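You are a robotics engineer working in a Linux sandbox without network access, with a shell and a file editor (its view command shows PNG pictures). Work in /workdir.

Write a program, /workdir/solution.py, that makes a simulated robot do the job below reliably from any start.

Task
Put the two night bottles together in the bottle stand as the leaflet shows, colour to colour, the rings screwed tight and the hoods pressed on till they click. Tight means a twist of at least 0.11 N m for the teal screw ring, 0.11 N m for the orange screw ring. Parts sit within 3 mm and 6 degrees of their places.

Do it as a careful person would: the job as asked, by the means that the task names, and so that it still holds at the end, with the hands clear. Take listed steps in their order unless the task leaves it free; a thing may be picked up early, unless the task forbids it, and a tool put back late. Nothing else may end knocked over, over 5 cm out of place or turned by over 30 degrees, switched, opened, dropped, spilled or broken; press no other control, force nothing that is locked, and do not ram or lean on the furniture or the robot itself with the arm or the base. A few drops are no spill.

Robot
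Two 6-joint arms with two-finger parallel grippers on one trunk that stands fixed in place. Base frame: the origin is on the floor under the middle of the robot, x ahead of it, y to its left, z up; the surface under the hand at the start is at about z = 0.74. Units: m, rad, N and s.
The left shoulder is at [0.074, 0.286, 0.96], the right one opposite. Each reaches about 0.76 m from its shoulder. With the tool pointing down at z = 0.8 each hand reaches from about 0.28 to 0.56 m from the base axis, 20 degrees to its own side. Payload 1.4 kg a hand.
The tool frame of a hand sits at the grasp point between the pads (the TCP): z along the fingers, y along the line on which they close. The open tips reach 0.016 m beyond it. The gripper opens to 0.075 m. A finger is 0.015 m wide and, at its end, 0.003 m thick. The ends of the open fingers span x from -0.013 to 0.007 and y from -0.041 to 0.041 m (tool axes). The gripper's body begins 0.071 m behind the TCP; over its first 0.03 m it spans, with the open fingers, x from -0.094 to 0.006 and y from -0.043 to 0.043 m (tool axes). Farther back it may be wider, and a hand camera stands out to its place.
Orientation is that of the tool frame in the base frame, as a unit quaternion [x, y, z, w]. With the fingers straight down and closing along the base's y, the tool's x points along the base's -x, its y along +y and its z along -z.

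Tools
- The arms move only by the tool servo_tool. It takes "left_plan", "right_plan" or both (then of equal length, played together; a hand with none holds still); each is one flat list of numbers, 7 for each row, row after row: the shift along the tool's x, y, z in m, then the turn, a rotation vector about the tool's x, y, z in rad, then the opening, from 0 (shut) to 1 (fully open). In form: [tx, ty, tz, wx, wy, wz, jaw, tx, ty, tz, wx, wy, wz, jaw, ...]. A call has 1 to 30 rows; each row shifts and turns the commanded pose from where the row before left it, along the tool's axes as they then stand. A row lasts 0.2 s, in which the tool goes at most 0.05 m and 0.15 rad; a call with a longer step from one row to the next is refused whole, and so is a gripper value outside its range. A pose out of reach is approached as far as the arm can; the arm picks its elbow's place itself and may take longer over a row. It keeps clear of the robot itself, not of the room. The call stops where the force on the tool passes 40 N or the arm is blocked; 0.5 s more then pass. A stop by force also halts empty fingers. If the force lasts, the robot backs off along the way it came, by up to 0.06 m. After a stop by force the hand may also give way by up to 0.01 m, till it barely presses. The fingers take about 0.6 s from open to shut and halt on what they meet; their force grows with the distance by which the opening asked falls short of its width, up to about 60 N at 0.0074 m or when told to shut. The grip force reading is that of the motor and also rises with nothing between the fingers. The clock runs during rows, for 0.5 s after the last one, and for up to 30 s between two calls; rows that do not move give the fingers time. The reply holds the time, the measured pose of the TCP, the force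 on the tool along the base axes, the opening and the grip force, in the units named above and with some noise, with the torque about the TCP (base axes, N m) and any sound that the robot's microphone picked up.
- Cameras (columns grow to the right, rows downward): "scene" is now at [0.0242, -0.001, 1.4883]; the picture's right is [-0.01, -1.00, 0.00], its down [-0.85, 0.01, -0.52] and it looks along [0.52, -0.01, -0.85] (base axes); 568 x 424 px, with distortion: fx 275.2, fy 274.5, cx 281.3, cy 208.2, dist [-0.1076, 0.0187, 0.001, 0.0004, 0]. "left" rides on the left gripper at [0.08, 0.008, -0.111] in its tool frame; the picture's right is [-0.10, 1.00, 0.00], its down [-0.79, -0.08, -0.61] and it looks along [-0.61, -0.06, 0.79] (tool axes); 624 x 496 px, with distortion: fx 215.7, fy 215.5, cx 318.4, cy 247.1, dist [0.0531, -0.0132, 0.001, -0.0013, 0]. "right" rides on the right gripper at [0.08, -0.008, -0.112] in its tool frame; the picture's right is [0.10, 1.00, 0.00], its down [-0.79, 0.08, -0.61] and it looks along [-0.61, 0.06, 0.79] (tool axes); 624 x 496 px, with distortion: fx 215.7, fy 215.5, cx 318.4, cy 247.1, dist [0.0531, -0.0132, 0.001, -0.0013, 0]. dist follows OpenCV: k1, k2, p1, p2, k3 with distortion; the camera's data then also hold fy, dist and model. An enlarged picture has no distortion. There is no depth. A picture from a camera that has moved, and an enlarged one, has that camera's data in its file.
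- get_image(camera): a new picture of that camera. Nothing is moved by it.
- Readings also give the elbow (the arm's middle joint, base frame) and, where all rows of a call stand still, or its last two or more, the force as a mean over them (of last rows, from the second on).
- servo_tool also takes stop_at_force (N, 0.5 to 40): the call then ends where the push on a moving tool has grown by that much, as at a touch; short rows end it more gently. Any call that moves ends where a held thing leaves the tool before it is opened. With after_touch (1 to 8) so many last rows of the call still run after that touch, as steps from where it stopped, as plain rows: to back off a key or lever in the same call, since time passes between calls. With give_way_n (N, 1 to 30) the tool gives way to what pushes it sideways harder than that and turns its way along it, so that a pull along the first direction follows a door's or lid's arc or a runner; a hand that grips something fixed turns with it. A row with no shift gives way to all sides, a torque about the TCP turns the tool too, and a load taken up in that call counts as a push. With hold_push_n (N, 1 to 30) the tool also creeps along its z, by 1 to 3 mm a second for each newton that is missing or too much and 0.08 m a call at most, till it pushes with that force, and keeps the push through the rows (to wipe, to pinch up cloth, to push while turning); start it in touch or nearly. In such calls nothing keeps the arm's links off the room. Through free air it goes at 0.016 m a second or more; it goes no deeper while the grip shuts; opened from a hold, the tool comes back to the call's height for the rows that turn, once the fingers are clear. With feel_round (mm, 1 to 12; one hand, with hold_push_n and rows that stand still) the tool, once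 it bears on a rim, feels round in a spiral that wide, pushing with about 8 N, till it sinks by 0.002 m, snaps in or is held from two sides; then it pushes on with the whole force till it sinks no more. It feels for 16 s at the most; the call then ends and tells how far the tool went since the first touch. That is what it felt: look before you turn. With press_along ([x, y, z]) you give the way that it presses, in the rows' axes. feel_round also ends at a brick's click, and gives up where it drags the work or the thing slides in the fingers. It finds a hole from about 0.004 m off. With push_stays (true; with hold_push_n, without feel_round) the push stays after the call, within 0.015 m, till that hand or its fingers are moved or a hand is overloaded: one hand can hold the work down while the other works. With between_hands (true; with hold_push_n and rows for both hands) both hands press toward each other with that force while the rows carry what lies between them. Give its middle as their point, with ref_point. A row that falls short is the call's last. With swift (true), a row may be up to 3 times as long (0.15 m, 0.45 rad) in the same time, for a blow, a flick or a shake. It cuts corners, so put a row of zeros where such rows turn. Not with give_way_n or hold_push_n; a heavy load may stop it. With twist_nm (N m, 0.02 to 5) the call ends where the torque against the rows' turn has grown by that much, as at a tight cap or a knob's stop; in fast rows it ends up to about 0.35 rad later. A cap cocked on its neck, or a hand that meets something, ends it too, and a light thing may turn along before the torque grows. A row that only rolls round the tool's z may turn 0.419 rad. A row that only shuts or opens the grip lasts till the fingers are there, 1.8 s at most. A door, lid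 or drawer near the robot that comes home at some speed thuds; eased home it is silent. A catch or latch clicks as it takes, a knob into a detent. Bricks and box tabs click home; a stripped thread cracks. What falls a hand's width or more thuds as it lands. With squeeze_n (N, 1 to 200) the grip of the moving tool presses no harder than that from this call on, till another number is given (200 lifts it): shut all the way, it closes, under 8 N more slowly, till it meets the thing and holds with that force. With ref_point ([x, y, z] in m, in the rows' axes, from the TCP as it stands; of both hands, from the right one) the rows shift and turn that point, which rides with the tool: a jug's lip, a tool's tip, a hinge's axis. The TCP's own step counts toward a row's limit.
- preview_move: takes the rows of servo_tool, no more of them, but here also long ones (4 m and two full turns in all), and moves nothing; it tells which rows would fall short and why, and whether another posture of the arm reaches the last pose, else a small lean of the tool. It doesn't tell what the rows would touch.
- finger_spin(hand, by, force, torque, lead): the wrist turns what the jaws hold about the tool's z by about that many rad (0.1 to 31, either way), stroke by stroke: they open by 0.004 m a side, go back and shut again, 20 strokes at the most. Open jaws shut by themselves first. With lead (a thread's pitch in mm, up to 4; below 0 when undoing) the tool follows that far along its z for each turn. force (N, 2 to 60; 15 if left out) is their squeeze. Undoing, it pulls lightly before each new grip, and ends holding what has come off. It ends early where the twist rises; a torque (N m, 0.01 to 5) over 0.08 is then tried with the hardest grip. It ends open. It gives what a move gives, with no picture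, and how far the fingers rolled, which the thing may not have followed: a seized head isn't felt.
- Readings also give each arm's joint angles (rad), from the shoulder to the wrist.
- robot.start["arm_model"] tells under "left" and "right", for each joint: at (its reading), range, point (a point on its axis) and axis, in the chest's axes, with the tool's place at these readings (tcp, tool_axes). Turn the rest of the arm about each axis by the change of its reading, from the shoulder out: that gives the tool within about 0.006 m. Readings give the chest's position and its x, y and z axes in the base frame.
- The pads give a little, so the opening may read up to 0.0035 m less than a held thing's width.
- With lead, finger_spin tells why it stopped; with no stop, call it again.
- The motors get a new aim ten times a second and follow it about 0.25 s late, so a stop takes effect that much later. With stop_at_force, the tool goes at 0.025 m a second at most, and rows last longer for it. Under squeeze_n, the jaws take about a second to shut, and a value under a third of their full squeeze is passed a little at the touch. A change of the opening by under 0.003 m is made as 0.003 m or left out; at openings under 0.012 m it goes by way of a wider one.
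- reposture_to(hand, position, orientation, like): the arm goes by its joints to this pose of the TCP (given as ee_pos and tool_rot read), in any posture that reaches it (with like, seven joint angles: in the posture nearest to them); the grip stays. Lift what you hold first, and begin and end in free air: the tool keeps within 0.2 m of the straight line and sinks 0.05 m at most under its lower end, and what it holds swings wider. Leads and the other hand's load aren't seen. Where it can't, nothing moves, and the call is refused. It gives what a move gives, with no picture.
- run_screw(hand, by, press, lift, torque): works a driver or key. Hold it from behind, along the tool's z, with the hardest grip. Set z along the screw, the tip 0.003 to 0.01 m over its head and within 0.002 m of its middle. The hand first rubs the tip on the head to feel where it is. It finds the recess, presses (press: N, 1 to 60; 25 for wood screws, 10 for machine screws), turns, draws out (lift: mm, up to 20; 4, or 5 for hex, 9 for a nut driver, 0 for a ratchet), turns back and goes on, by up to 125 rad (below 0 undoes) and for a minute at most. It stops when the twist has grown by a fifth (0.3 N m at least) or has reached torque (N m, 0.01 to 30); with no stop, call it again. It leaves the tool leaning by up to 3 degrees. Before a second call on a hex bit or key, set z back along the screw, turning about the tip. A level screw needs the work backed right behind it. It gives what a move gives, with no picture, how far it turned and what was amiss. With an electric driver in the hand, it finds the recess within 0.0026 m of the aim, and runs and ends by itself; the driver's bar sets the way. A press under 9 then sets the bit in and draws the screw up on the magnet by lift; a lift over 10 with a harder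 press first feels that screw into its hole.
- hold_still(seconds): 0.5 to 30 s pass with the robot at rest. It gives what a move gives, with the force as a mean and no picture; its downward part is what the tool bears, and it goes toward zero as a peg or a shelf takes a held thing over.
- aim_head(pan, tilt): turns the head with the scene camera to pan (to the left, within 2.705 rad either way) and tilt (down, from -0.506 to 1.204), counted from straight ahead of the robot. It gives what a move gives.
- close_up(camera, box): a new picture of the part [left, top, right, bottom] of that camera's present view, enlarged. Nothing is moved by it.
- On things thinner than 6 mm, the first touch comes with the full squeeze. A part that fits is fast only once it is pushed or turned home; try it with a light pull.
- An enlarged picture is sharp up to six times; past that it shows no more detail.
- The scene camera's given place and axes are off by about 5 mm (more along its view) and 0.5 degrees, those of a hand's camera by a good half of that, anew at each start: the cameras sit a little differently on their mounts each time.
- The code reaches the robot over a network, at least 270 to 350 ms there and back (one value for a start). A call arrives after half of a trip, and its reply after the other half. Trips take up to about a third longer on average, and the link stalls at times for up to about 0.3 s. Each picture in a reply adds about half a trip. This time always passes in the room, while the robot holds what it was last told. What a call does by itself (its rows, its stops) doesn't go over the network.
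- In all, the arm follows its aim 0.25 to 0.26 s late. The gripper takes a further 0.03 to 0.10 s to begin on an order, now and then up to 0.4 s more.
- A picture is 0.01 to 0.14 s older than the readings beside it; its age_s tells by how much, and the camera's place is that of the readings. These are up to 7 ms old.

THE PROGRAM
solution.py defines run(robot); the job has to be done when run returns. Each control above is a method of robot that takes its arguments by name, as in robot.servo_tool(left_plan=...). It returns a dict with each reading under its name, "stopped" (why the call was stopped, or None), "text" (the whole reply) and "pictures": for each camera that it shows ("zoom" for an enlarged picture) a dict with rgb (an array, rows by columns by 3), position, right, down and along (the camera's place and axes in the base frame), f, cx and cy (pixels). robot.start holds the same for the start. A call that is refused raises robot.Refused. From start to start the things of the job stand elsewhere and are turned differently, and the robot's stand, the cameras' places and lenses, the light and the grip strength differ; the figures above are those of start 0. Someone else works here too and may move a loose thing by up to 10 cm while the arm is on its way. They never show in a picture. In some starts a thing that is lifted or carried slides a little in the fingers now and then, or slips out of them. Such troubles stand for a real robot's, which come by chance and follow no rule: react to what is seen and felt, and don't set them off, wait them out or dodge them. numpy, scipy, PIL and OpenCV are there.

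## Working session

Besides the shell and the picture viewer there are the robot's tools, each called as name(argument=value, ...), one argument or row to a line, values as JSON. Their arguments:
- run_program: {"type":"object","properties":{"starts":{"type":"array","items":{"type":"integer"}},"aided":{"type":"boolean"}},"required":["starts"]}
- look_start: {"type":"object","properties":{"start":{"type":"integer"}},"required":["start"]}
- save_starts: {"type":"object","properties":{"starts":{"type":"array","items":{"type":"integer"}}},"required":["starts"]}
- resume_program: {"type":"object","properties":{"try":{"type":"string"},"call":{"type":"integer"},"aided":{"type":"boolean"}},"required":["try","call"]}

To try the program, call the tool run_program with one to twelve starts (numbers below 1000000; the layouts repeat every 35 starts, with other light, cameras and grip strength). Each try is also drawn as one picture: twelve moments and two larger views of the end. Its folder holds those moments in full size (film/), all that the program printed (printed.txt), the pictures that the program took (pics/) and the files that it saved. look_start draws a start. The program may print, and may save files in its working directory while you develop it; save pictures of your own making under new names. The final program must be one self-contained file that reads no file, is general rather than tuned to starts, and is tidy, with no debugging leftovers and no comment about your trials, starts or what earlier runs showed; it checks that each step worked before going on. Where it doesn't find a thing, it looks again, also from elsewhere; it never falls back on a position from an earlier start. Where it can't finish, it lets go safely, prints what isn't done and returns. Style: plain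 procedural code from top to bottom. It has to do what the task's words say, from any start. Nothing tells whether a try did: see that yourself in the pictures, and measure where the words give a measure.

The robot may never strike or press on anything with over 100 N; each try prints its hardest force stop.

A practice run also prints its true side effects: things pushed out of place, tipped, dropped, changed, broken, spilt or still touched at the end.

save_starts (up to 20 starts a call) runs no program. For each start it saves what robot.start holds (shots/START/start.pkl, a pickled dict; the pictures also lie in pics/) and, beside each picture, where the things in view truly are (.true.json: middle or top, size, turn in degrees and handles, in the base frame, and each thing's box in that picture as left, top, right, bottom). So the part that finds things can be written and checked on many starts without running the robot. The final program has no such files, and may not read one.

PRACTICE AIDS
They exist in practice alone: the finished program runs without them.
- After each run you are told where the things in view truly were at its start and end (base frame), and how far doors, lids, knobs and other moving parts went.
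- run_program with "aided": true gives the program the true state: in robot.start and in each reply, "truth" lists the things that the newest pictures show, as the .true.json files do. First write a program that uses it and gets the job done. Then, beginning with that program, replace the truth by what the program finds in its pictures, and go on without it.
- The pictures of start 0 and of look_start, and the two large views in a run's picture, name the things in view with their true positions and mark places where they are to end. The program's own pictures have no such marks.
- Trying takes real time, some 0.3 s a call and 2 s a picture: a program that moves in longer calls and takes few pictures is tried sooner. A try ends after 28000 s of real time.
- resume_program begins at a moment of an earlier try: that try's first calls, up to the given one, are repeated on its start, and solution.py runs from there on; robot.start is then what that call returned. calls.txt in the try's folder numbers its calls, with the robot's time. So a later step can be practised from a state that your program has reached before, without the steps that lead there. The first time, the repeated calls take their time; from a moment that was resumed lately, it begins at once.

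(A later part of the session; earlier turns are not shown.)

```bash
cd /workdir; ls; ls src dev; wc -l src/*.py; cat src/a_geometry.py
```

```text
dev
pics
runs
shots
solution.py
src
start0
v
dev:
__pycache__
base.py
calib.pkl
calib1.py
calib2.py
exp2.py
exp3.py
grip1.py
kin0.py
lay.py
load.py
model1.py
model2.py
mont.py
truth.py
views.pkl
vis0.py

src:
a_geometry.py
b_vision.py
c_filter.py
  141 src/a_geometry.py
  216 src/b_vision.py
  181 src/c_filter.py
  538 total
"""Assemble two baby bottles in their stand: bottles, vent tubes, teats, screw rings, hoods.

Every part is a solid of revolution, found by fitting its outline in the pictures. One Kalman
filter holds the parts' poses together with the errors of the cameras and of the arms' readings.
"""
from types import SimpleNamespace

import cv2
import numpy as np
from scipy.spatial import ConvexHull
from scipy.spatial.transform import Rotation

# ---------------------------------------------------------------- dimensions

TABLE = 0.74
UP = np.array([0.0, 0.0, 1.0])
SIDE = {"left": 1, "right": -1}
COLOURS = ("teal", "orange")

# Profiles of the parts: (radius, height) in mm, from the foot outwards and up.
PROFILES = {
    "socket": [(28, 12), (33.2, 12), (33.2, 36), (30.8, 36), (28, 33), (28, 12)],
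    "bottle": [(0, 0), (25, 0), (27.5, 3), (27.5, 75), (20.5, 85), (20.5, 100), (0, 100)],
    "tube": [(0, 0), (2.7, 0), (5.6, 5.6), (5.6, 66.5), (21, 66.5), (21, 68.5), (11.2, 68.5),
             (11.2, 77), (9.7, 78.5), (0, 78.5)],
    "teat": [(0, 0), (21, 0), (21, 2.5), (15.8, 2.5), (15.4, 16), (12, 21.5), (5, 27), (4.3, 30),
             (5.5, 34), (4.5, 37), (2.5, 38), (0, 38)],
    "ring": [(22.5, 0), (28.5, 0), (28.5, 3.7), (25.3, 3.7), (24.2, 17), (17, 17), (17, 14),
             (22.5, 14), (22.5, 0)],
    "hood": [(0, 0), (29, 0), (29, 7), (28.3, 7.5), (27.3, 30), (24.6, 40), (22, 47), (17.4, 52),
             (12, 54), (0, 54)],
}
PRINTED_LINES = {"bottle": [(27.5, 19), (27.5, 57), (27.5, 70)]}

# The arm: link lengths (m), joint ranges (rad), and the hand camera's place in the tool frame.
UPPER_ARM, FOREARM, FOREARM_BEND = 0.264, np.hypot(0.245, 0.06), np.arctan2(0.06, 0.245)
WRIST_LINK, WRIST_TO_TCP = 0.074, np.array([0.044, 0.0, 0.1663])
JOINT_LOW = np.array([-2.58, -1.536, 0.035, -1.536, 0.035, -2.059])
JOINT_HIGH = np.array([3.02, 2.059, 3.054, 1.536, 3.107, 2.059])
OPEN = 0.075

# The gripper as convex pieces, each a list of slabs (z, x from, x to, y from, y to) in mm.
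# A finger's y counts outwards from its pad.
FINGER_PIECES = [[(16, -8, 7, 0, 3), (-18, -34, 7, 0, 10)],
                 [(-18, -34, 7, 0, 10), (-36, -58, 7, 0, 24)],
                 [(-36, -58, 7, 0, 24), (-45, -94, 7, 0, 33), (-66, -94, 7, 0, 33)]]
BODY_PIECES = [[(-57, -94, 6, -44, 44), (-102, -94, 6, -44, 44)],
               [(-102, -74, -14, -30, 30), (-200, -74, -14, -30, 30)],
               [(-105, -15, 80, -12, 12), (-125, -15, 80, -12, 12)],
               [(-101, 70, 108, -23, 23), (-140, 70, 108, -23, 23)]]

S = SimpleNamespace()      # everything that the program knows during one run


# ---------------------------------------------------------------- rotations and kinematics

def unit(v):
    return v / (np.linalg.norm(v, axis=-1, keepdims=True) + 1e-12)


def rot(vector):
    return cv2.Rodrigues(np.asarray(vector, float))[0]


def rotvec(R):
    return Rotation.from_matrix(R).as_rotvec()


def turn_onto(a, b):
    """The smallest rotation that takes direction a to direction b."""
    axis = np.cross(a, b)
    return rot(unit(axis) * np.arctan2(np.linalg.norm(axis), a @ b))


def about(point, R=np.eye(3)):
    """Maps a shift and a turn about point, in the axes R, to a twist about the base origin."""
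    M = np.kron(np.eye(2), R)
    M[:3, 3:] = np.cross(point, R.T).T
    return M


def tool_axes(azimuth, lean):
    """Tool orientation with level jaws, the fingers leaning from straight down towards azimuth."""
    azimuth, lean = np.broadcast_arrays(np.asarray(azimuth, float), np.asarray(lean, float))
    ca, sa, cl, sl = np.cos(azimuth), np.sin(azimuth), np.cos(lean), np.sin(lean)
    return np.stack([np.stack([-ca * cl, -sa * cl, -sl], -1), np.stack([-sa, ca, 0 * ca], -1),
                     np.stack([ca * sl, sa * sl, -cl], -1)], -1)


def shoulder(hand):
    return np.array([0.06, 0.3 * SIDE[hand], 0.96])


def solve_arm(hand, p, R):
    """Joint angles for tool poses (any leading shape), and the length that the arm has to spare."""
    side, z = SIDE[hand], R[..., 2]
    wrist = p - R @ WRIST_TO_TCP - shoulder(hand)
    yaw = np.arctan2(wrist[..., 1], wrist[..., 0])
    out = np.stack([np.cos(yaw), np.sin(yaw), 0 * yaw], -1)
    pitch = np.arctan2((z * out).sum(-1), z[..., 2]) % (2 * np.pi)
    u = np.hypot(wrist[..., 0], wrist[..., 1]) - 0.02 - WRIST_LINK * np.sin(pitch)
    v = wrist[..., 2] - WRIST_LINK * np.cos(pitch)
    span = np.hypot(u, v)
    bend = np.arccos(np.clip((span ** 2 - UPPER_ARM ** 2 - FOREARM ** 2) / (2 * UPPER_ARM * FOREARM), -1, 1))
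    lift = np.arctan2(u, v) - np.arctan2(FOREARM * np.sin(bend), UPPER_ARM + FOREARM * np.cos(bend))
    elbow = bend + FOREARM_BEND
    swing = np.pi / 2 + side * np.arcsin(np.clip((z * np.cross(UP, out)).sum(-1), -1, 1))
    zero = np.cos(pitch)[..., None] * out - np.sin(pitch)[..., None] * UP
    roll = -side * np.arctan2((R[..., 0] * np.cross(z, zero)).sum(-1), (R[..., 0] * zero).sum(-1))
    return np.stack([-side * yaw, lift, elbow, pitch - lift - elbow, swing, roll], -1), UPPER_ARM + FOREARM - span


def arm_frames(hand, q):
    """A point on each joint's axis, the axes, and the tool pose for joint angles q."""
    side = SIDE[hand]
    out = np.array([np.cos(q[0]), -side * np.sin(q[0]), 0.0])
    across = np.cross(UP, out)
    pitch = q[1] + q[2] + q[3]
    upper, fore, link, zero = (np.sin(a) * out + np.cos(a) * UP
                               for a in (q[1], q[1] + q[2] - FOREARM_BEND, pitch, pitch + np.pi / 2))
    points = np.cumsum([shoulder(hand), 0.02 * out, UPPER_ARM * upper, FOREARM * fore,
                        WRIST_LINK * link, np.zeros(3)], axis=0)
    z = np.sin(q[4]) * link - side * np.cos(q[4]) * across
    x = np.cos(q[5]) * zero - side * np.sin(q[5]) * np.cross(z, zero)
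    R = np.stack([x, np.cross(z, x), z], -1)
    axes = np.array([-side * UP, across, across, across, -side * zero, -side * z])
    return points, axes, points[5] + R @ WRIST_TO_TCP, R


def slab_corners(slabs):
    return np.array([(x, y, z) for z, x0, x1, y0, y1 in slabs for x in (x0, x1) for y in (y0, y1)]) / 1000


def gripper_faces(opening):
    """Face equations of the gripper's convex pieces in the tool frame."""
    pieces = [slab_corners(slabs) for slabs in BODY_PIECES]
    pieces += [(slab_corners(slabs) + [0, opening / 2, 0]) * [1, side, 1]
               for slabs in FINGER_PIECES for side in (1, -1)]
    return [ConvexHull(piece).equations for piece in pieces]
```

```bash
cd /workdir; cat src/b_vision.py; cat src/c_filter.py
```

```text
# ---------------------------------------------------------------- pictures

def make_view(camera, picture):
    """A picture with its camera model, as read, and its colour gradients."""
    u, _, vt = np.linalg.svd(np.stack([picture["right"], picture["down"], picture["along"]], -1))
    rgb = cv2.GaussianBlur(picture["rgb"].astype(np.float32), (0, 0), 0.8)
    red, green, blue = np.moveaxis(rgb / np.float32(0.8 * np.median(rgb[::4, ::4]) + 40), -1, 0)
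    opponent = np.dstack([(red + green + blue) * 0.23, (red - green) * 1.3, (red + green) / 2 - blue])
    return SimpleNamespace(
        camera=camera, read=(np.array(picture["position"], float), u @ vt), rgb=rgb,
        f=np.array([picture["f"], picture.get("fy", picture["f"])]), c=np.array([picture["cx"], picture["cy"]]),
        dist=np.array(picture.get("dist", np.zeros(5))), size=np.array(rgb.shape[1::-1]),
        gx=cv2.Sobel(opponent, cv2.CV_32F, 1, 0, scale=0.125), gy=cv2.Sobel(opponent, cv2.CV_32F, 0, 1, scale=0.125))


def project(view, X):
    Y = (X - view.p) @ view.R
    depth = np.maximum(Y[..., 2], 1e-3)
    x, y = Y[..., 0] / depth, Y[..., 1] / depth
    k1, k2, p1, p2, k3 = view.dist
    r2 = np.minimum(x * x + y * y, 4.0)
    k = 1 + r2 * (k1 + r2 * (k2 + r2 * k3))
    return np.stack([x * k + 2 * p1 * x * y + p2 * (r2 + 2 * x * x),
                     y * k + p1 * (r2 + 2 * y * y) + 2 * p2 * x * y], -1) * view.f + view.c


def in_picture(view, X, border=4):
    uv = project(view, X)
    return (unit(X - view.p) @ view.R[:, 2] > 0.5) & np.all((uv > border) & (uv < view.size - 1 - border), -1)


def sample(image, uv):
    """Image values at pixels uv, an array of shape (rows, columns, 2)."""
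    uv = uv.astype(np.float32)
    return cv2.remap(image, uv[..., 0], uv[..., 1], cv2.INTER_LINEAR)


def edge_strength(view, uv, normal):
    gradient = sample(view.gx, uv) * normal[..., :1] + sample(view.gy, uv) * normal[..., 1:]
    return np.sqrt(np.einsum("...i,...i", gradient, gradient))


def nearest_edges(view, uv, normal, reach):
    """For each outline point: how far along its normal the likeliest edge lies, and how clear it is."""
    steps = np.arange(-np.ceil(2.5 * reach + 1), np.ceil(2.5 * reach + 1) + 0.1, 0.5)
    g = edge_strength(view, uv[:, None] + normal[:, None] * steps[:, None], normal[:, None])
    peak = (g[:, 1:-1] >= g[:, :-2]) & (g[:, 1:-1] > g[:, 2:])
    score = peak * np.minimum(g[:, 1:-1], 0.06) * np.exp(-0.5 * (steps[1:-1] / reach) ** 2)
    best = score.argmax(1) + 1
    mass = np.exp(-0.5 * (steps - steps[best][:, None]) ** 2) * g ** 2
    clear = np.clip((g[np.arange(len(g)), best] - 0.008) / 0.025, 0, 1) * (score.max(1) > 0)
    return (mass * steps).sum(1) / (mass.sum(1) + 1e-12), clear


# ---------------------------------------------------------------- outlines of the parts

def make_shape(kind):
    corners = np.array(PROFILES[kind], float) / 1000
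    sides = np.diff(corners, axis=0)
    solid = np.zeros((440, 160), np.uint8)          # the cross-section, at 0.25 mm a cell
    cv2.fillPoly(solid, [np.round(corners * 64000).astype(np.int32)], 1, shift=4)
    return SimpleNamespace(corners=corners, sides=sides, normals=unit(sides[:, ::-1] * [1, -1]),
                           solid=cv2.erode(solid, np.ones((3, 3), np.uint8)) > 0,
                           lines=np.array(PRINTED_LINES.get(kind, [])) / 1000,
                           radius=corners[:, 0].max(), height=corners[:, 1].max())


SHAPES = {kind: make_shape(kind) for kind in PROFILES}


def hidden_by(shape, points, eye):
    """Which points the shape hides from the eye; all in the shape's frame."""
    way = unit(eye - points)
    to_middle = UP * shape.height / 2 - points
    along = (to_middle * way).sum(-1)
    bound = np.hypot(shape.radius, shape.height / 2)
    near = (np.linalg.norm(np.cross(to_middle, way), axis=-1) < bound) & (along > -bound)
    steps = np.maximum(along[near, None] - bound, 0) + np.arange(0.0012, 2 * bound, 0.0012)
    Y = (points[near, None] + way[near, None] * steps[..., None]) * 4000 + 0.5
    r, h = np.hypot(Y[..., 0], Y[..., 1]).astype(int), np.floor(Y[..., 2]).astype(int)
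    hidden = np.zeros(len(points), bool)
    hidden[near] = (shape.solid[np.clip(h, 0, 439), np.minimum(r, 159)] & (h >= 0)).any(1)
    return hidden


def outline(shape, eye, step):
    """Points and tangents of the silhouette and the creases that the eye sees, in the shape's frame."""
    distance, bearing = np.hypot(eye[0], eye[1]) + 1e-9, np.arctan2(eye[1], eye[0])
    rows = []                                       # radius, height, angle, tangent (out, round, up)
    for i, ((r, h), side, normal) in enumerate(zip(shape.corners, shape.sides, shape.normals)):
        length = np.linalg.norm(side)
        if abs(normal[0]) > 1e-3 and length > 0.0012:
            cosine = (r - normal[1] * (eye[2] - h) / normal[0]) / distance
            count = max(1, int(length / step))
            if abs(cosine) < 1:
                rows += [(r + side[0] * t, h + side[1] * t, sign * np.arccos(cosine), side[0], 0, side[1])
                         for t in (np.arange(count) + 0.5) / count for sign in (1, -1)]
        if r > 0:
            before = shape.normals[i - 1]
            angles = np.linspace(0, 2 * np.pi, max(8, int(2 * np.pi * r / step)), endpoint=False)
            a, b = (n[0] * (distance * np.cos(angles) - r) + n[1] * (eye[2] - h) > 0 for n in (before, normal))
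            convex = before[0] * normal[1] > before[1] * normal[0]
            shown = ((a != b) & convex) | (a & b & (before @ normal < 0.75))
            rows += [(r, h, angle, 0, 1, 0) for angle in angles[shown]]
    rows += [(r, h, angle, 0, 1, 0) for r, h in shape.lines for angle in np.arange(-1.2, 1.2, step / r)]
    rows = np.array(rows)
    out = np.stack([np.cos(rows[:, 2] + bearing), np.sin(rows[:, 2] + bearing), np.zeros(len(rows))], -1)
    points = rows[:, :1] * out + rows[:, 1:2] * UP
    tangents = unit(rows[:, 3:4] * out + rows[:, 4:5] * np.cross(UP, out) + rows[:, 5:] * UP)
    seen = ~hidden_by(shape, points, eye)
    return points[seen], tangents[seen]


def hidden_by_arm(hand, points, eye, own_camera):
    """Which points a hand, or its arm, hides from the eye."""
    p, R, _ = frame(hand)
    start, end = (points - p) @ R, (eye - p) @ R
    hidden = np.zeros(len(points), bool)
    faces = gripper_faces(S.reply[hand + "_opening"])
    for piece in faces[:2] + faces[4:] if own_camera else faces:
        a = start @ piece[:, :3].T + piece[:, 3] - (0.0015 if own_camera else 0.006)
        b = end @ piece[:, :3].T + piece[:, 3] - (0.0015 if own_camera else 0.006)
        t = a / (a - b + 1e-12)
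        hidden |= np.where(a > b, t, 0).max(1) < np.minimum(np.where(a < b, t, 1).min(1), 1)
    if not own_camera:
        way = unit(eye - points)
        for ball in arm_balls(hand, S.arms[hand].joints):
            hidden |= (np.linalg.norm(np.cross(ball - points, way), axis=1) < 0.055) & \
                      (np.linalg.norm(ball - eye) < np.linalg.norm(points - eye, axis=1))
    return hidden


def arm_balls(hand, q):
    """Centres of balls of about 5 cm radius that cover the arm from the shoulder to the wrist."""
    points, axes, _, _ = arm_frames(hand, q)
    return np.vstack([np.linspace(points[1], points[2], 6), np.linspace(points[2], points[3], 6)[1:],
                      (points[3] + points[4]) / 2, points[4] + 0.04 * SIDE[hand] * axes[4]])


def visible_outline(view, name, p, R):
    """The outline of a part at pose p, R, without what other things hide, and the share that is left."""
    shape = SHAPES[S.parts[name].kind]
    step = np.clip(4 * np.linalg.norm(p - view.p) / view.f[0], 0.0015, 0.004)
    points, tangents = outline(shape, (view.p - p) @ R, step)
    points, tangents = p + points @ R.T, tangents @ R.T
    seen = in_picture(view, points)
    for other, part in S.parts.items():
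        if other != name and part.known and part.kind in SHAPES and seen.any():
            po, Ro, _ = frame(other)
            seen[seen] = ~hidden_by(SHAPES[part.kind], (points[seen] - po) @ Ro, (view.p - po) @ Ro)
    for hand in SIDE:
        if seen.any():
            seen[seen] = ~hidden_by_arm(hand, points[seen], view.p, hand == view.camera)
    return points[seen], tangents[seen], seen.mean()


def outline_in_picture(view, points, tangents):
    """Pixels, edge normals, and each pixel's movement per twist of the points about the base origin."""
    uv = project(view, points)
    slope = np.stack([project(view, points + 1e-5 * axis) - uv for axis in np.eye(3)], -1) / 1e-5
    along = unit(np.einsum("nij,nj->ni", slope, tangents))
    return uv, along[:, ::-1] * [1, -1], np.concatenate([slope, np.cross(points[:, None], slope)], -1)


def best_shift(view, uv, normal, spread):
    """The shift of an outline, of covariance spread in pixels, that lays it best on the picture's edges."""
    reach = np.minimum(3.5 * np.sqrt(np.diag(spread)) + 1.5, 90)
    step = 1.5 if reach.max() < 45 else 2.2
    grid = np.stack(np.meshgrid(*(np.arange(-(r // step), r // step + 1) * step for r in reach)), -1).reshape(-1, 2)
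    cost = np.einsum("ni,ij,nj->n", grid, np.linalg.inv(spread + np.eye(2)), grid)
    grid, cost = grid[cost < 13], cost[cost < 13]
    every = max(1, len(uv) // 90)
    strength = edge_strength(view, uv[None, ::every] + grid[:, None], normal[None, ::every])
    return grid[np.argmax(np.minimum(strength / 0.05, 1).mean(1) - 0.004 * cost)]


def moved(twist, points, pivot):
    """Points after a twist about the base origin, applied as a true rotation about the pivot."""
    return pivot + twist[:3] + np.cross(twist[3:], pivot) + (points - pivot) @ rot(twist[3:]).T


def fit_outline(view, trace, pivot, spread):
    """Fits the outline trace(twist) to the picture, for a twist of prior covariance spread.

    Returns the twist, its information matrix and vector from the picture alone, and the share of
    the outline that lies on edges."""
    twist = np.zeros(6)
    points, tangents = trace(twist)
    if len(points) < 12:
        return None
    uv, normal, motion = outline_in_picture(view, points, tangents)
    middle = motion.mean(0)
    in_pixels = middle @ spread @ middle.T
    twist = spread @ middle.T @ np.linalg.solve(in_pixels + 0.25 * np.eye(2), best_shift(view, uv, normal, in_pixels))
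    rest = spread - spread @ middle.T @ np.linalg.solve(in_pixels + np.eye(2), middle @ spread)
    wide = np.clip(np.sqrt(np.einsum("nij,jk,nik->n", motion, rest, motion).max()), 1.5, 6)
    prior = np.linalg.inv(spread)
    for number, reach in enumerate(np.geomspace(wide, 1.0, 6)):
        if number in (0, 3):
            base = twist
            traced, tangents = trace(base)
            if len(traced) < 12:
                return None
        points = moved(twist - base, traced, pivot)
        uv, normal, motion = outline_in_picture(view, points, tangents)
        J = np.einsum("ni,nij->nj", normal, motion)
        offset, clear = nearest_edges(view, uv, normal, reach)
        target = offset + J @ twist
        for _ in range(4):
            weight = clear / (1 + ((target - J @ twist) / (0.7 * reach)) ** 2) ** 2 / max(1.0, reach / 1.5) ** 2
            H, b = J.T @ (J * weight[:, None]), J.T @ (weight * target)
            twist = np.linalg.solve(H + prior, b)
    return SimpleNamespace(twist=twist, H=H, b=b, count=len(points), uv=uv,
                           quality=np.mean(clear * (np.abs(target - J @ twist) < 1.0)))


# ---------------------------------------------------------------- the filter

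# Standard deviations of the errors (m, rad).
SCENE_ERROR = [0.004, 0.004, 0.006] + [0.007] * 3
MOUNT_ERROR = [0.002, 0.002, 0.003] + [0.004] * 3
ARM_ERROR = [0.012, 0.012, 0.012, 0.012, 0.012, 0.05] + [0.01] * 3 + [0.003] * 3 + [0.02] * 3 + [0.003] * 3
POSTURE_ERROR = np.array([0.003] * 3 + [0.015] * 3)


def add_state(name, deviations, mean=0.0):
    """Gives the filter a block of unknowns, or starts an existing block anew."""
    if name not in S.block:
        S.block[name] = slice(len(S.x), len(S.x) + len(deviations))
        S.x, S.P = np.pad(S.x, (0, len(deviations))), np.pad(S.P, (0, len(deviations)))
    block = S.block[name]
    S.x[block], S.P[block], S.P[:, block] = mean, 0, 0
    S.P[block, block] = np.diag(np.square(deviations))


def loosen(name, deviations):
    S.P[S.block[name], S.block[name]] += np.diag(np.square(deviations))


def put_part(name, parent, position, deviations, R=np.eye(3)):
    """Sets where a part's foot is believed to be, in the frame of its parent (None: the base)."""
    part = S.parts[name]
    part.parent, part.R, part.known = parent, R, True
    add_state(name, deviations, np.r_[position, 0, 0])


def arm_error_basis(hand, p, R):
    """Shift and turn of the tool per unknown of the arm: joint offsets, sag, tool offset, base offset."""
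    points, axes, _, _ = arm_frames(hand, solve_arm(hand, p, R)[0])
    joints = np.hstack([np.cross(axes, p - points), axes]).T
    masses = [(points[2] + points[3]) / 2, points[4]]
    sag = [np.cross(masses[0] - points[1], -UP) @ axes[1] + np.cross(masses[1] - points[1], -UP) @ axes[1],
           np.cross(masses[0] - points[2], -UP) @ axes[2] + np.cross(masses[1] - points[2], -UP) @ axes[2],
           np.cross((points[4] + p) / 2 - points[3], -UP) @ axes[3] * 4]
    return np.hstack([joints, joints[:, 1:4] * sag, np.kron(np.eye(2), R), np.eye(6)[:, :3]])


def note_pose(hand, p, R):
    """Takes in a hand's pose as read. What was learnt about its last posture fades as it moves."""
    arm = S.arms[hand]
    joints = solve_arm(hand, p, R)[0]
    change = np.linalg.norm(p - arm.noted[0]) + 0.1 * np.linalg.norm(rotvec(R @ arm.noted[1].T))
    if change > 0.002:
        keep = np.exp(-change / 0.15)
        block = S.block[hand + " posture"]
        S.x[block] *= keep
        S.P[block] *= keep
        S.P[:, block] *= keep
        loosen(hand + " posture", POSTURE_ERROR * np.sqrt(1 - keep ** 2))
        arm.noted = p, R
    arm.read, arm.joints, arm.basis = (p, R), joints, arm_error_basis(hand, p, R)


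def note_reply(reply):
    if "left_ee_pos" in reply:
        S.reply = reply
        for hand in SIDE:
            note_pose(hand, *read_pose(reply, hand))
    return reply


def read_pose(reply, hand):
    return np.array(reply[hand + "_ee_pos"], float), Rotation.from_quat(reply[hand + "_tool_rot"]).as_matrix()


def frame(name):
    """Best estimate of the pose of a hand or part, and its twist per change of the filter's state."""
    G = np.zeros((6, len(S.x)))
    if name is None:
        return np.zeros(3), np.eye(3), G
    if name in SIDE:
        arm = S.arms[name]
        error = arm.basis @ S.x[S.block[name]] + S.x[S.block[name + " posture"]]
        p, R = arm.read[0] + error[:3], rot(error[3:]) @ arm.read[1]
        G[:, S.block[name + " posture"]] = about(p)
        G[:, S.block[name]] = about(p) @ arm.basis
        return p, R, G
    part, x = S.parts[name], S.x[S.block[name]]
    p, R, G = frame(part.parent)
    p, own = p + R @ x[:3], R @ part.R
    G[:, S.block[name]] = np.hstack([about(p, R)[:, :3], about(p, own)[:, 3:5]])
    return p, own @ rot([x[3], x[4], 0]), G


def aim(view):
    """Brings the view's camera pose up to date with the filter."""
    if view.camera in SIDE:
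        p, R, view.G = frame(view.camera)
        p, R = p + R @ S.arms[view.camera].mount[0], R @ S.arms[view.camera].mount[1]
    else:
        (p, R), view.G = view.read, np.zeros((6, len(S.x)))
    block = S.block[view.camera + " camera"]
    view.p, view.R = p + R @ S.x[block][:3], R @ rot(S.x[block][3:])
    view.G[:, block] = about(view.p, R)
    return view


def take_in(camera, picture):
    view = make_view(camera, picture)
    if camera in SIDE:
        offset, turn = S.arms[camera].mount
        R = view.read[1] @ turn.T
        note_pose(camera, view.read[0] - R @ offset, R)
    return aim(view)


def update(G, fit, slack):
    """Takes in a fit of the twist G @ state, which also holds an error of covariance slack."""
    gain = S.P @ G.T @ np.linalg.inv(np.eye(6) + fit.H @ (G @ S.P @ G.T + slack))
    S.x = S.x + gain @ fit.b
    S.P = S.P - gain @ fit.H @ G @ S.P
    S.P = (S.P + S.P.T) / 2


def fit_part(view, name):
    """Fits a part's outline near where the filter expects it; None if too little of it is in view."""
    aim(view)
    p, R, G = frame(name)
    G = G - view.G
    shape = SHAPES[S.parts[name].kind]
    middle = p + R[:, 2] * shape.height / 2
    if not in_picture(view, middle, -0.05 * view.f[0] / np.linalg.norm(middle - view.p)):
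        return None
    distance = np.linalg.norm(middle - view.p)
    pixel = distance / view.f[0]
    rough = 2.0 if S.parts[name].kind in ("bottle", "hood") else 1.0
    M = about(middle, turn_onto(UP, unit(middle - view.p)))
    size_error = 0.003 + 0.25 * pixel / shape.radius
    slack = M @ np.diag(np.square([0.0001 + 0.2 * pixel] * 2 + [distance * size_error] + [0.005 + size_error] * 3)) \
        @ M.T * rough
    shares = []

    def trace(twist):
        points, tangents, share = visible_outline(view, name, moved(twist, p, middle), rot(twist[3:]) @ R)
        shares.append(share)
        return points, tangents

    spread = G @ S.P @ G.T + slack
    fit = fit_outline(view, trace, middle, spread)
    if fit is None or shares[-1] < 0.15:
        return None
    fit.G, fit.slack, fit.share = G, slack, shares[-1]
    fit.surprise = fit.twist @ np.linalg.solve(spread, fit.twist)
    fit.good = fit.quality > (0.35 if rough > 1 else 0.45) and fit.surprise < 30
    return fit


def observe(view, names):
    """Fits these parts in the view, and takes in the fits that are good. Returns all fits by name."""
    fits = {}
    for name in names:
        fit = fit_part(view, name) if S.parts[name].known else None
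        if fit is not None:
            fits[name] = fit
            if fit.good:
                update(fit.G, fit, fit.slack)
    return fits


def start_filter(reply):
    S.x, S.P, S.block, S.arms, S.parts = np.zeros(0), np.zeros((0, 0)), {}, {}, {}
    add_state("scene camera", SCENE_ERROR)
    for hand in SIDE:
        p, R = read_pose(reply, hand)
        position, axes = make_view(hand, reply["pictures"][hand]).read
        S.arms[hand] = SimpleNamespace(noted=(p, R), command=(p, R), jaw=1.0, holds=None,
                                       mount=((position - p) @ R, R.T @ axes))
        add_state(hand, ARM_ERROR)
        add_state(hand + " posture", POSTURE_ERROR)
        add_state(hand + " camera", MOUNT_ERROR)
    for colour in COLOURS:
        for kind in PROFILES:
            S.parts[f"{colour} {kind}"] = SimpleNamespace(kind=kind, colour=colour, known=False, parent=None)
            add_state(f"{colour} {kind}", [0.0] * 5)
    note_reply(reply)
```

```bash
cd /workdir; cat dev/load.py dev/calib2.py dev/base.py dev/exp2.py dev/truth.py
```

```text
import glob,pickle,json,sys,time,os
exec(compile(''.join(open(f).read() for f in sorted(glob.glob('/workdir/src/*.py'))),'/tmp/sol_all.py','exec'))
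open('/tmp/sol_all.py','w').write(''.join(open(f).read() for f in sorted(glob.glob('/workdir/src/*.py'))))
np.set_printoptions(precision=4,suppress=True,linewidth=170)
cv2.setNumThreads(1)
def truth_parts(T,sx=.056,sy=.012):
    out={};cnt={}
    for t in T:
        k=t['name'].split()[-1];c=np.array([*t['centre'][:2],.74])
        if k=='stand':
            a=np.radians(t['yaw']);u=np.array([np.cos(a),np.sin(a),0]);w=np.array([-u[1],u[0],0])
            out['orange socket']=c+u*sx+w*sy;out['teal socket']=c-u*sx+w*sy
        elif k in PROFILES and not t['tilt']:
            col=t['name'].split()[0]
            if col not in COLOURS: col=COLOURS[cnt.get(k,0)];cnt[k]=cnt.get(k,0)+1
            out[f'{col} {k}']=c
    return out
def draw(view,fits,sc=1,gam=1):
    im=cv2.resize((255*(view.rgb[...,::-1]/255)**gam).astype(np.uint8),None,fx=sc,fy=sc,interpolation=cv2.INTER_CUBIC)
    for n,f in fits.items():
        col=(0,255,0) if getattr(f,'good',True) else (0,0,255)
        for u in (f.uv+.5)*sc-.5:
            if np.all(abs(u)<5000): cv2.circle(im,(int(u[0]*16),int(u[1]*16)),9,col,-1,cv2.LINE_AA,4)
        u=f.uv.max(0)*sc;cv2.putText(im,'%.2f %d'%(f.quality,getattr(f,'surprise',0)),(int(np.clip(u[0]-30,0,im.shape[1]-70)),int(np.clip(u[1]+10,12,im.shape[0]-3))),0,.42,(0,255,255),1)
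    return im
import sys;sys.path.insert(0,'/workdir/dev')
from load import *
from mont import mont
out=[];ims=[];Q={}
for run in sys.argv[1:]:
    L=pickle.load(open(f'/workdir/runs/{run}/log.pkl','rb'));start_filter(L[0][2])
    for h in SIDE: add_state(h+' camera',[1e-5]*6)
    TP=truth_parts(L[0][2]['truth'])
    for n,c in TP.items(): put_part(n,None,c,[.002 if 'socket' in n else .0004]*2+[.0002,.002,.002])
    order=sorted(TP,key=lambda n:['socket','ring','tube','teat','bottle','hood'].index(n.split()[1]))
    t0=time.time()
    for i,(n_,k,r) in enumerate(L):
        note_reply(r)
        if n_ not in('get_image','close_up'): continue
        v=take_in(k['camera'],list(r['pictures'].values())[0]);fits=observe(v,order)
        for n,f in fits.items(): Q.setdefault((n.split()[1],n_,k['camera']=='scene'),[]).append((f.quality,f.surprise))
        if k['camera']!='scene':
            h=k['camera'];p,R,G=frame(h);pr,Rr=S.arms[h].read;M=np.linalg.inv(about(p))@G;C=M@S.P@M.T
            e=np.r_[p-pr,rotvec(R@Rr.T)]
            if n_=='close_up': out.pop()
            out.append(dict(run=run,h=h,p=pr,R=Rr,e=e,C=C,q=S.arms[h].joints,f=S.reply[h+'_ft_force']))
            if n_=='get_image': print(run[-2:],h[0],np.round(e[:3]*1000,1),np.round(np.degrees(e[3:]@R),1),sum(f.good for f in fits.values()),len(fits),np.round(np.sqrt(np.diag(C))[:3].max()*1000,1),np.round(np.degrees(np.sqrt(np.diag(C))[3:].max()),2));ims.append(draw(v,fits)[:330])
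    print(time.time()-t0,'scene',S.x[S.block['scene camera']])
    for n,c in TP.items(): print(n,np.round((frame(n)[0]-c)*1000,1),end='; ')
for k,v in sorted(Q.items()): print(k,len(v),np.round(np.percentile(np.array(v),[10,50,90],axis=0).T.ravel(),2))
pickle.dump(out,open('dev/calib.pkl','wb'))
mont(ims[::7][:12],'v/a.png',3)
import numpy as np, cv2, pickle, time
from scipy.spatial.transform import Rotation as Rot
np.set_printoptions(precision=4,suppress=True,linewidth=170)
SIDE={'left':1,'right':-1}
UP=np.array([0,0,1.])
QLO=np.array([-2.58,-1.536,0.035,-1.536,0.035,-2.059]);QHI=np.array([3.02,2.059,3.054,1.536,3.107,2.059])
FORE=np.hypot(.245,.06);FOREA=np.arctan2(.06,.245)
def rv(v): return Rot.from_rotvec(v).as_matrix()
def lg(R): return Rot.from_matrix(R).as_rotvec()
def tool_R(az,tilt):
    """az: azimuth of -x tool (0 = default); tilt>0 points the fingers along az"""
    az,tilt=np.broadcast_arrays(np.asarray(az,float),np.asarray(tilt,float))
    c,s,ct,st=np.cos(az),np.sin(az),np.cos(tilt),np.sin(tilt)
    x=np.stack([-c*ct,-s*ct,-st],-1);y=np.stack([-s,c,0*c],-1);z=np.stack([c*st,s*st,-ct],-1)
    return np.stack([x,y,z],-1)
def ik(hand,p,R):
    sg=SIDE[hand]
    w=p-0.044*R[...,0]-0.1663*R[...,2]-np.array([.06,.3*sg,.96])
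    th=np.arctan2(w[...,1],w[...,0])
    r=np.stack([np.cos(th),np.sin(th),0*th],-1);n=np.stack([-np.sin(th),np.cos(th),0*th],-1)
    z=R[...,2];zr=(z*r).sum(-1);zn=(z*n).sum(-1);zk=z[...,2]
    psi=np.arctan2(zr,zk)%(2*np.pi)
    u=np.hypot(w[...,0],w[...,1])-.02-.074*np.sin(psi);v=w[...,2]-.074*np.cos(psi)
    d=np.hypot(u,v)
    c=(d*d-.264**2-FORE**2)/(2*.264*FORE)
    e=np.arccos(np.clip(c,-1,1))
    q2=np.arctan2(u,v)-np.arctan2(FORE*np.sin(e),.264+FORE*np.cos(e))
    q4=e+FOREA;q5=psi-q2-q4
    q6=np.pi/2+sg*np.arcsin(np.clip(zn,-1,1))
    a=np.cos(psi)[...,None]*r-np.sin(psi)[...,None]*UP
    q7=-sg*np.arctan2((R[...,0]*np.cross(z,a)).sum(-1),(R[...,0]*a).sum(-1))
    return np.stack([-sg*th,q2,q4,q5,q6,q7],-1),(.264+FORE)-d
def fk_all(hand,q):
    sg=SIDE[hand];th=-sg*q[0]
    r=np.array([np.cos(th),np.sin(th),0]);n=np.array([-np.sin(th),np.cos(th),0])
    D=lambda a:np.sin(a)*r+np.cos(a)*UP
    b=np.array([.06,.3*sg,.96]);s=b+.02*r;e=s+.264*D(q[1]);w5=e+FORE*D(q[1]+q[2]-FOREA)
    psi=q[1]+q[2]+q[3];w=w5+.074*D(psi);a=D(psi+np.pi/2)
    b6=sg*(q[4]-np.pi/2);z=np.cos(b6)*D(psi)+np.sin(b6)*n
    x=np.cos(q[5])*a-sg*np.sin(q[5])*np.cross(z,a)
    R=np.stack([x,np.cross(z,x),z],-1)
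    return w+.044*x+.1663*z,R,np.array([b,s,e,w5,w,w]),np.array([-sg*UP,n,n,n,-sg*a,-sg*z])
def fk(hand,q): return fk_all(hand,q)[:2]
def joints(r,h): return np.delete(np.array(r[h+'_joint angles']),2)
def pose(r,h): return np.array(r[h+'_ee_pos']),Rot.from_quat(r[h+'_tool_rot']).as_matrix()
def cam_of(pic):
    R=np.stack([pic['right'],pic['down'],pic['along']],-1).astype(float)
    u,_,vt=np.linalg.svd(R)
    return dict(p=np.array(pic['position'],float),R=u@vt,f=np.array([pic['f'],pic.get('fy',pic['f'])]),c=np.array([pic['cx'],pic['cy']]),dist=np.array(pic.get('dist',np.zeros(5)),float),rgb=pic.get('rgb'))
def project(cam,X):
    Y=(np.asarray(X)-cam['p'])@cam['R']
    z=np.maximum(Y[...,2],1e-3);x=Y[...,0]/z;y=Y[...,1]/z
    k1,k2,p1,p2,k3=cam['dist'];r2=np.minimum(x*x+y*y,4.);k=1+r2*(k1+r2*(k2+r2*k3))
    return np.stack([x*k+2*p1*x*y+p2*(r2+2*x*x),y*k+p1*(r2+2*y*y)+2*p2*x*y],-1)*cam['f']+cam['c']
def rays(cam,uv):
    d=(np.asarray(uv,float)-cam['c'])/cam['f'];x,y=d[...,0],d[...,1]
    k1,k2,p1,p2,k3=cam['dist']
    for _ in range(8):
        r2=x*x+y*y;k=1+r2*(k1+r2*(k2+r2*k3))
        x,y=(d[...,0]-2*p1*x*y-p2*(r2+2*x*x))/k,(d[...,1]-p1*(r2+2*y*y)-2*p2*x*y)/k
    v=np.stack([x,y,np.ones_like(x)],-1)@cam['R'].T
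    return v/np.linalg.norm(v,axis=-1,keepdims=True)
def on_plane(cam,uv,z):
    v=rays(cam,uv);return cam['p']+v*((z-cam['p'][2])/v[...,2])[...,None]
class Rec:
    """records every call and reply"""
    def __init__(s,robot): s.r=robot;s.start=robot.start;s.Refused=robot.Refused;s.log=[('start',{},robot.start)];s.last=robot.start;s.t0=time.time()
    def __getattr__(s,n):
        def f(**k):
            r=getattr(s.r,n)(**k);r['wall']=time.time()-s.t0;s.log.append((n,k,r))
            if 'left_ee_pos' in r: s.last=r
            return r
        return f
    def save(s): pickle.dump(s.log,open('log.pkl','wb'))
def zoom(robot,name,cam,X,half):
    uv=project(cam,X);H,W=cam['rgb'].shape[:2]
    hw=half;hh=half*H/W
    u=np.clip(uv[0],hw,W-hw);v=np.clip(uv[1],hh,H-hh)
    return robot.close_up(camera=name,box=[int(u-hw),int(v-hh),int(u+hw),int(v+hh)])['pictures']['zoom']
if __name__=='__main__':
    for s in range(4):
        d=pickle.load(open(f'/workdir/shots/{s}/start.pkl','rb'))
        for h in SIDE:
            print(joints(d,h),ik(h,*pose(d,h))[0],fk(h,joints(d,h))[0]-pose(d,h)[0])
    import sys;sys.path.insert(0,'dev');from kin0 import fkall
    for h in SIDE:
        q=np.array([.3,.5,1.2,.8,1.1,.9]);o,p,R=fkall(d['arm_model'][h],np.insert(q,2,0))
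        print(p+[0,0,.96],fk(h,q)[0],lg(R.T@fk(h,q)[1]),ik(h,p+[0,0,.96],R)[0]); print(np.array([b for a,b in o]),fk_all(h,q)[3])
        c=cam_of(d['pictures'][h]);p,R=pose(d,h);print((c['p']-p)@R,R.T@c['R'])
from base import *
class Arm:
    def __init__(s,robot,h):
        s.robot=robot;s.h=h;s.p,s.R=pose(robot.start,h);s.jaw=1
    def repost(s,p,R):
        r=s.robot.reposture_to(hand=s.h,position=list(map(float,p)),orientation=list(map(float,Rot.from_matrix(R).as_quat())));s.p,s.R=np.array(p,float),R;return r
    def go(s,p,R=None,jaw=None,step=.04,turn=.13,still=2,**k):
        R=s.R if R is None else R;s.jaw=s.jaw if jaw is None else jaw;p=np.array(p,float)
        w=lg(s.R.T@R);n=int(max(1,np.ceil(np.linalg.norm(p-s.p)/step),np.ceil(np.linalg.norm(w)/turn)))
        rows=[];d=(p-s.p)/n
        for i in range(n): rows.append([*(d@(s.R@rv(w*i/n))),*(w/n),s.jaw])
        rows+=[[0]*6+[s.jaw]]*still
        for i in range(0,len(rows),30):
            r=s.robot.servo_tool(**{s.h+'_plan':[float(v) for row in rows[i:i+30] for v in row]},**k)
            if r['stopped']: print('STOP',r['stopped']);break
        s.p,s.R=p,R
        return r
def ok(h,p,R):
    q,m=ik(h,p,R);return m>0.004 and np.all(q>QLO+.05) and np.all(q<QHI-.03)
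def run(robot0):
    robot=Rec(robot0)
    T=robot.start['truth']
    A={h:Arm(robot,h) for h in SIDE}
    park=lambda h:A[h].repost([.25,.5*SIDE[h],1.],tool_R(0,0))
    for h in SIDE: park(h)
    sc=cam_of(robot.get_image(camera='scene')['pictures']['scene'])
    for t in T: zoom(robot,'scene',sc,t['centre'],48)
    rng=np.random.default_rng(1)
    for h in SIDE:
        for t in T:
            c=np.array(t['centre'])
            if (c[1]>0)!=(h=='left') and 'stand' not in t['name']: continue
            az=np.arctan2(c[1]-.3*SIDE[h],c[0]-.06)
            R=tool_R(az,.6)
            p=c+np.array([-.03*np.cos(az),-.03*np.sin(az),0]);p[2]=.92
            if not ok(h,p,R): print('skip',t['name']);continue
            A[h].go(p,R)
            hc=cam_of(robot.get_image(camera=h)['pictures'][h])
            zoom(robot,h,hc,c,75)
        n=0
        while n<16:
            p=np.array([rng.uniform(.3,.6),SIDE[h]*rng.uniform(-.05,.3),rng.uniform(.89,.95)])
            az=np.arctan2(p[1]-.3*SIDE[h],p[0]-.06)+rng.uniform(-1.3,1.3)
            R=tool_R(az,rng.choice([0,0,.2,.4,.5]))
            if not ok(h,p,R): continue
            n+=1
            A[h].go(p,R)
            robot.get_image(camera=h)
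        park(h)
    robot.save()
import json,pickle,numpy as np
def things(s):
    out={}
    for c in ('scene','left','right'):
        for t in json.load(open(f'/workdir/shots/{s}/pics/000_{c}.true.json'))['things']:
            out[(t['name'],tuple(t['centre']))]=t
    return list(out.values())
if __name__=='__main__':
  for s in range(35):
    T=things(s)
    d=pickle.load(open(f'/workdir/shots/{s}/start.pkl','rb'))
    print(s,len(T),d['left_ee_pos'],d['right_ee_pos'],d['head pan, tilt'],d['chest position'])
    for t in sorted(T,key=lambda t:t['name']): print('    ',t['name'],t['centre'],t['size'],t['yaw'],t['tilt'],t['foot_top_z'],[k for k in t if k not in('name','centre','size','yaw','tilt','foot_top_z','box')])
```

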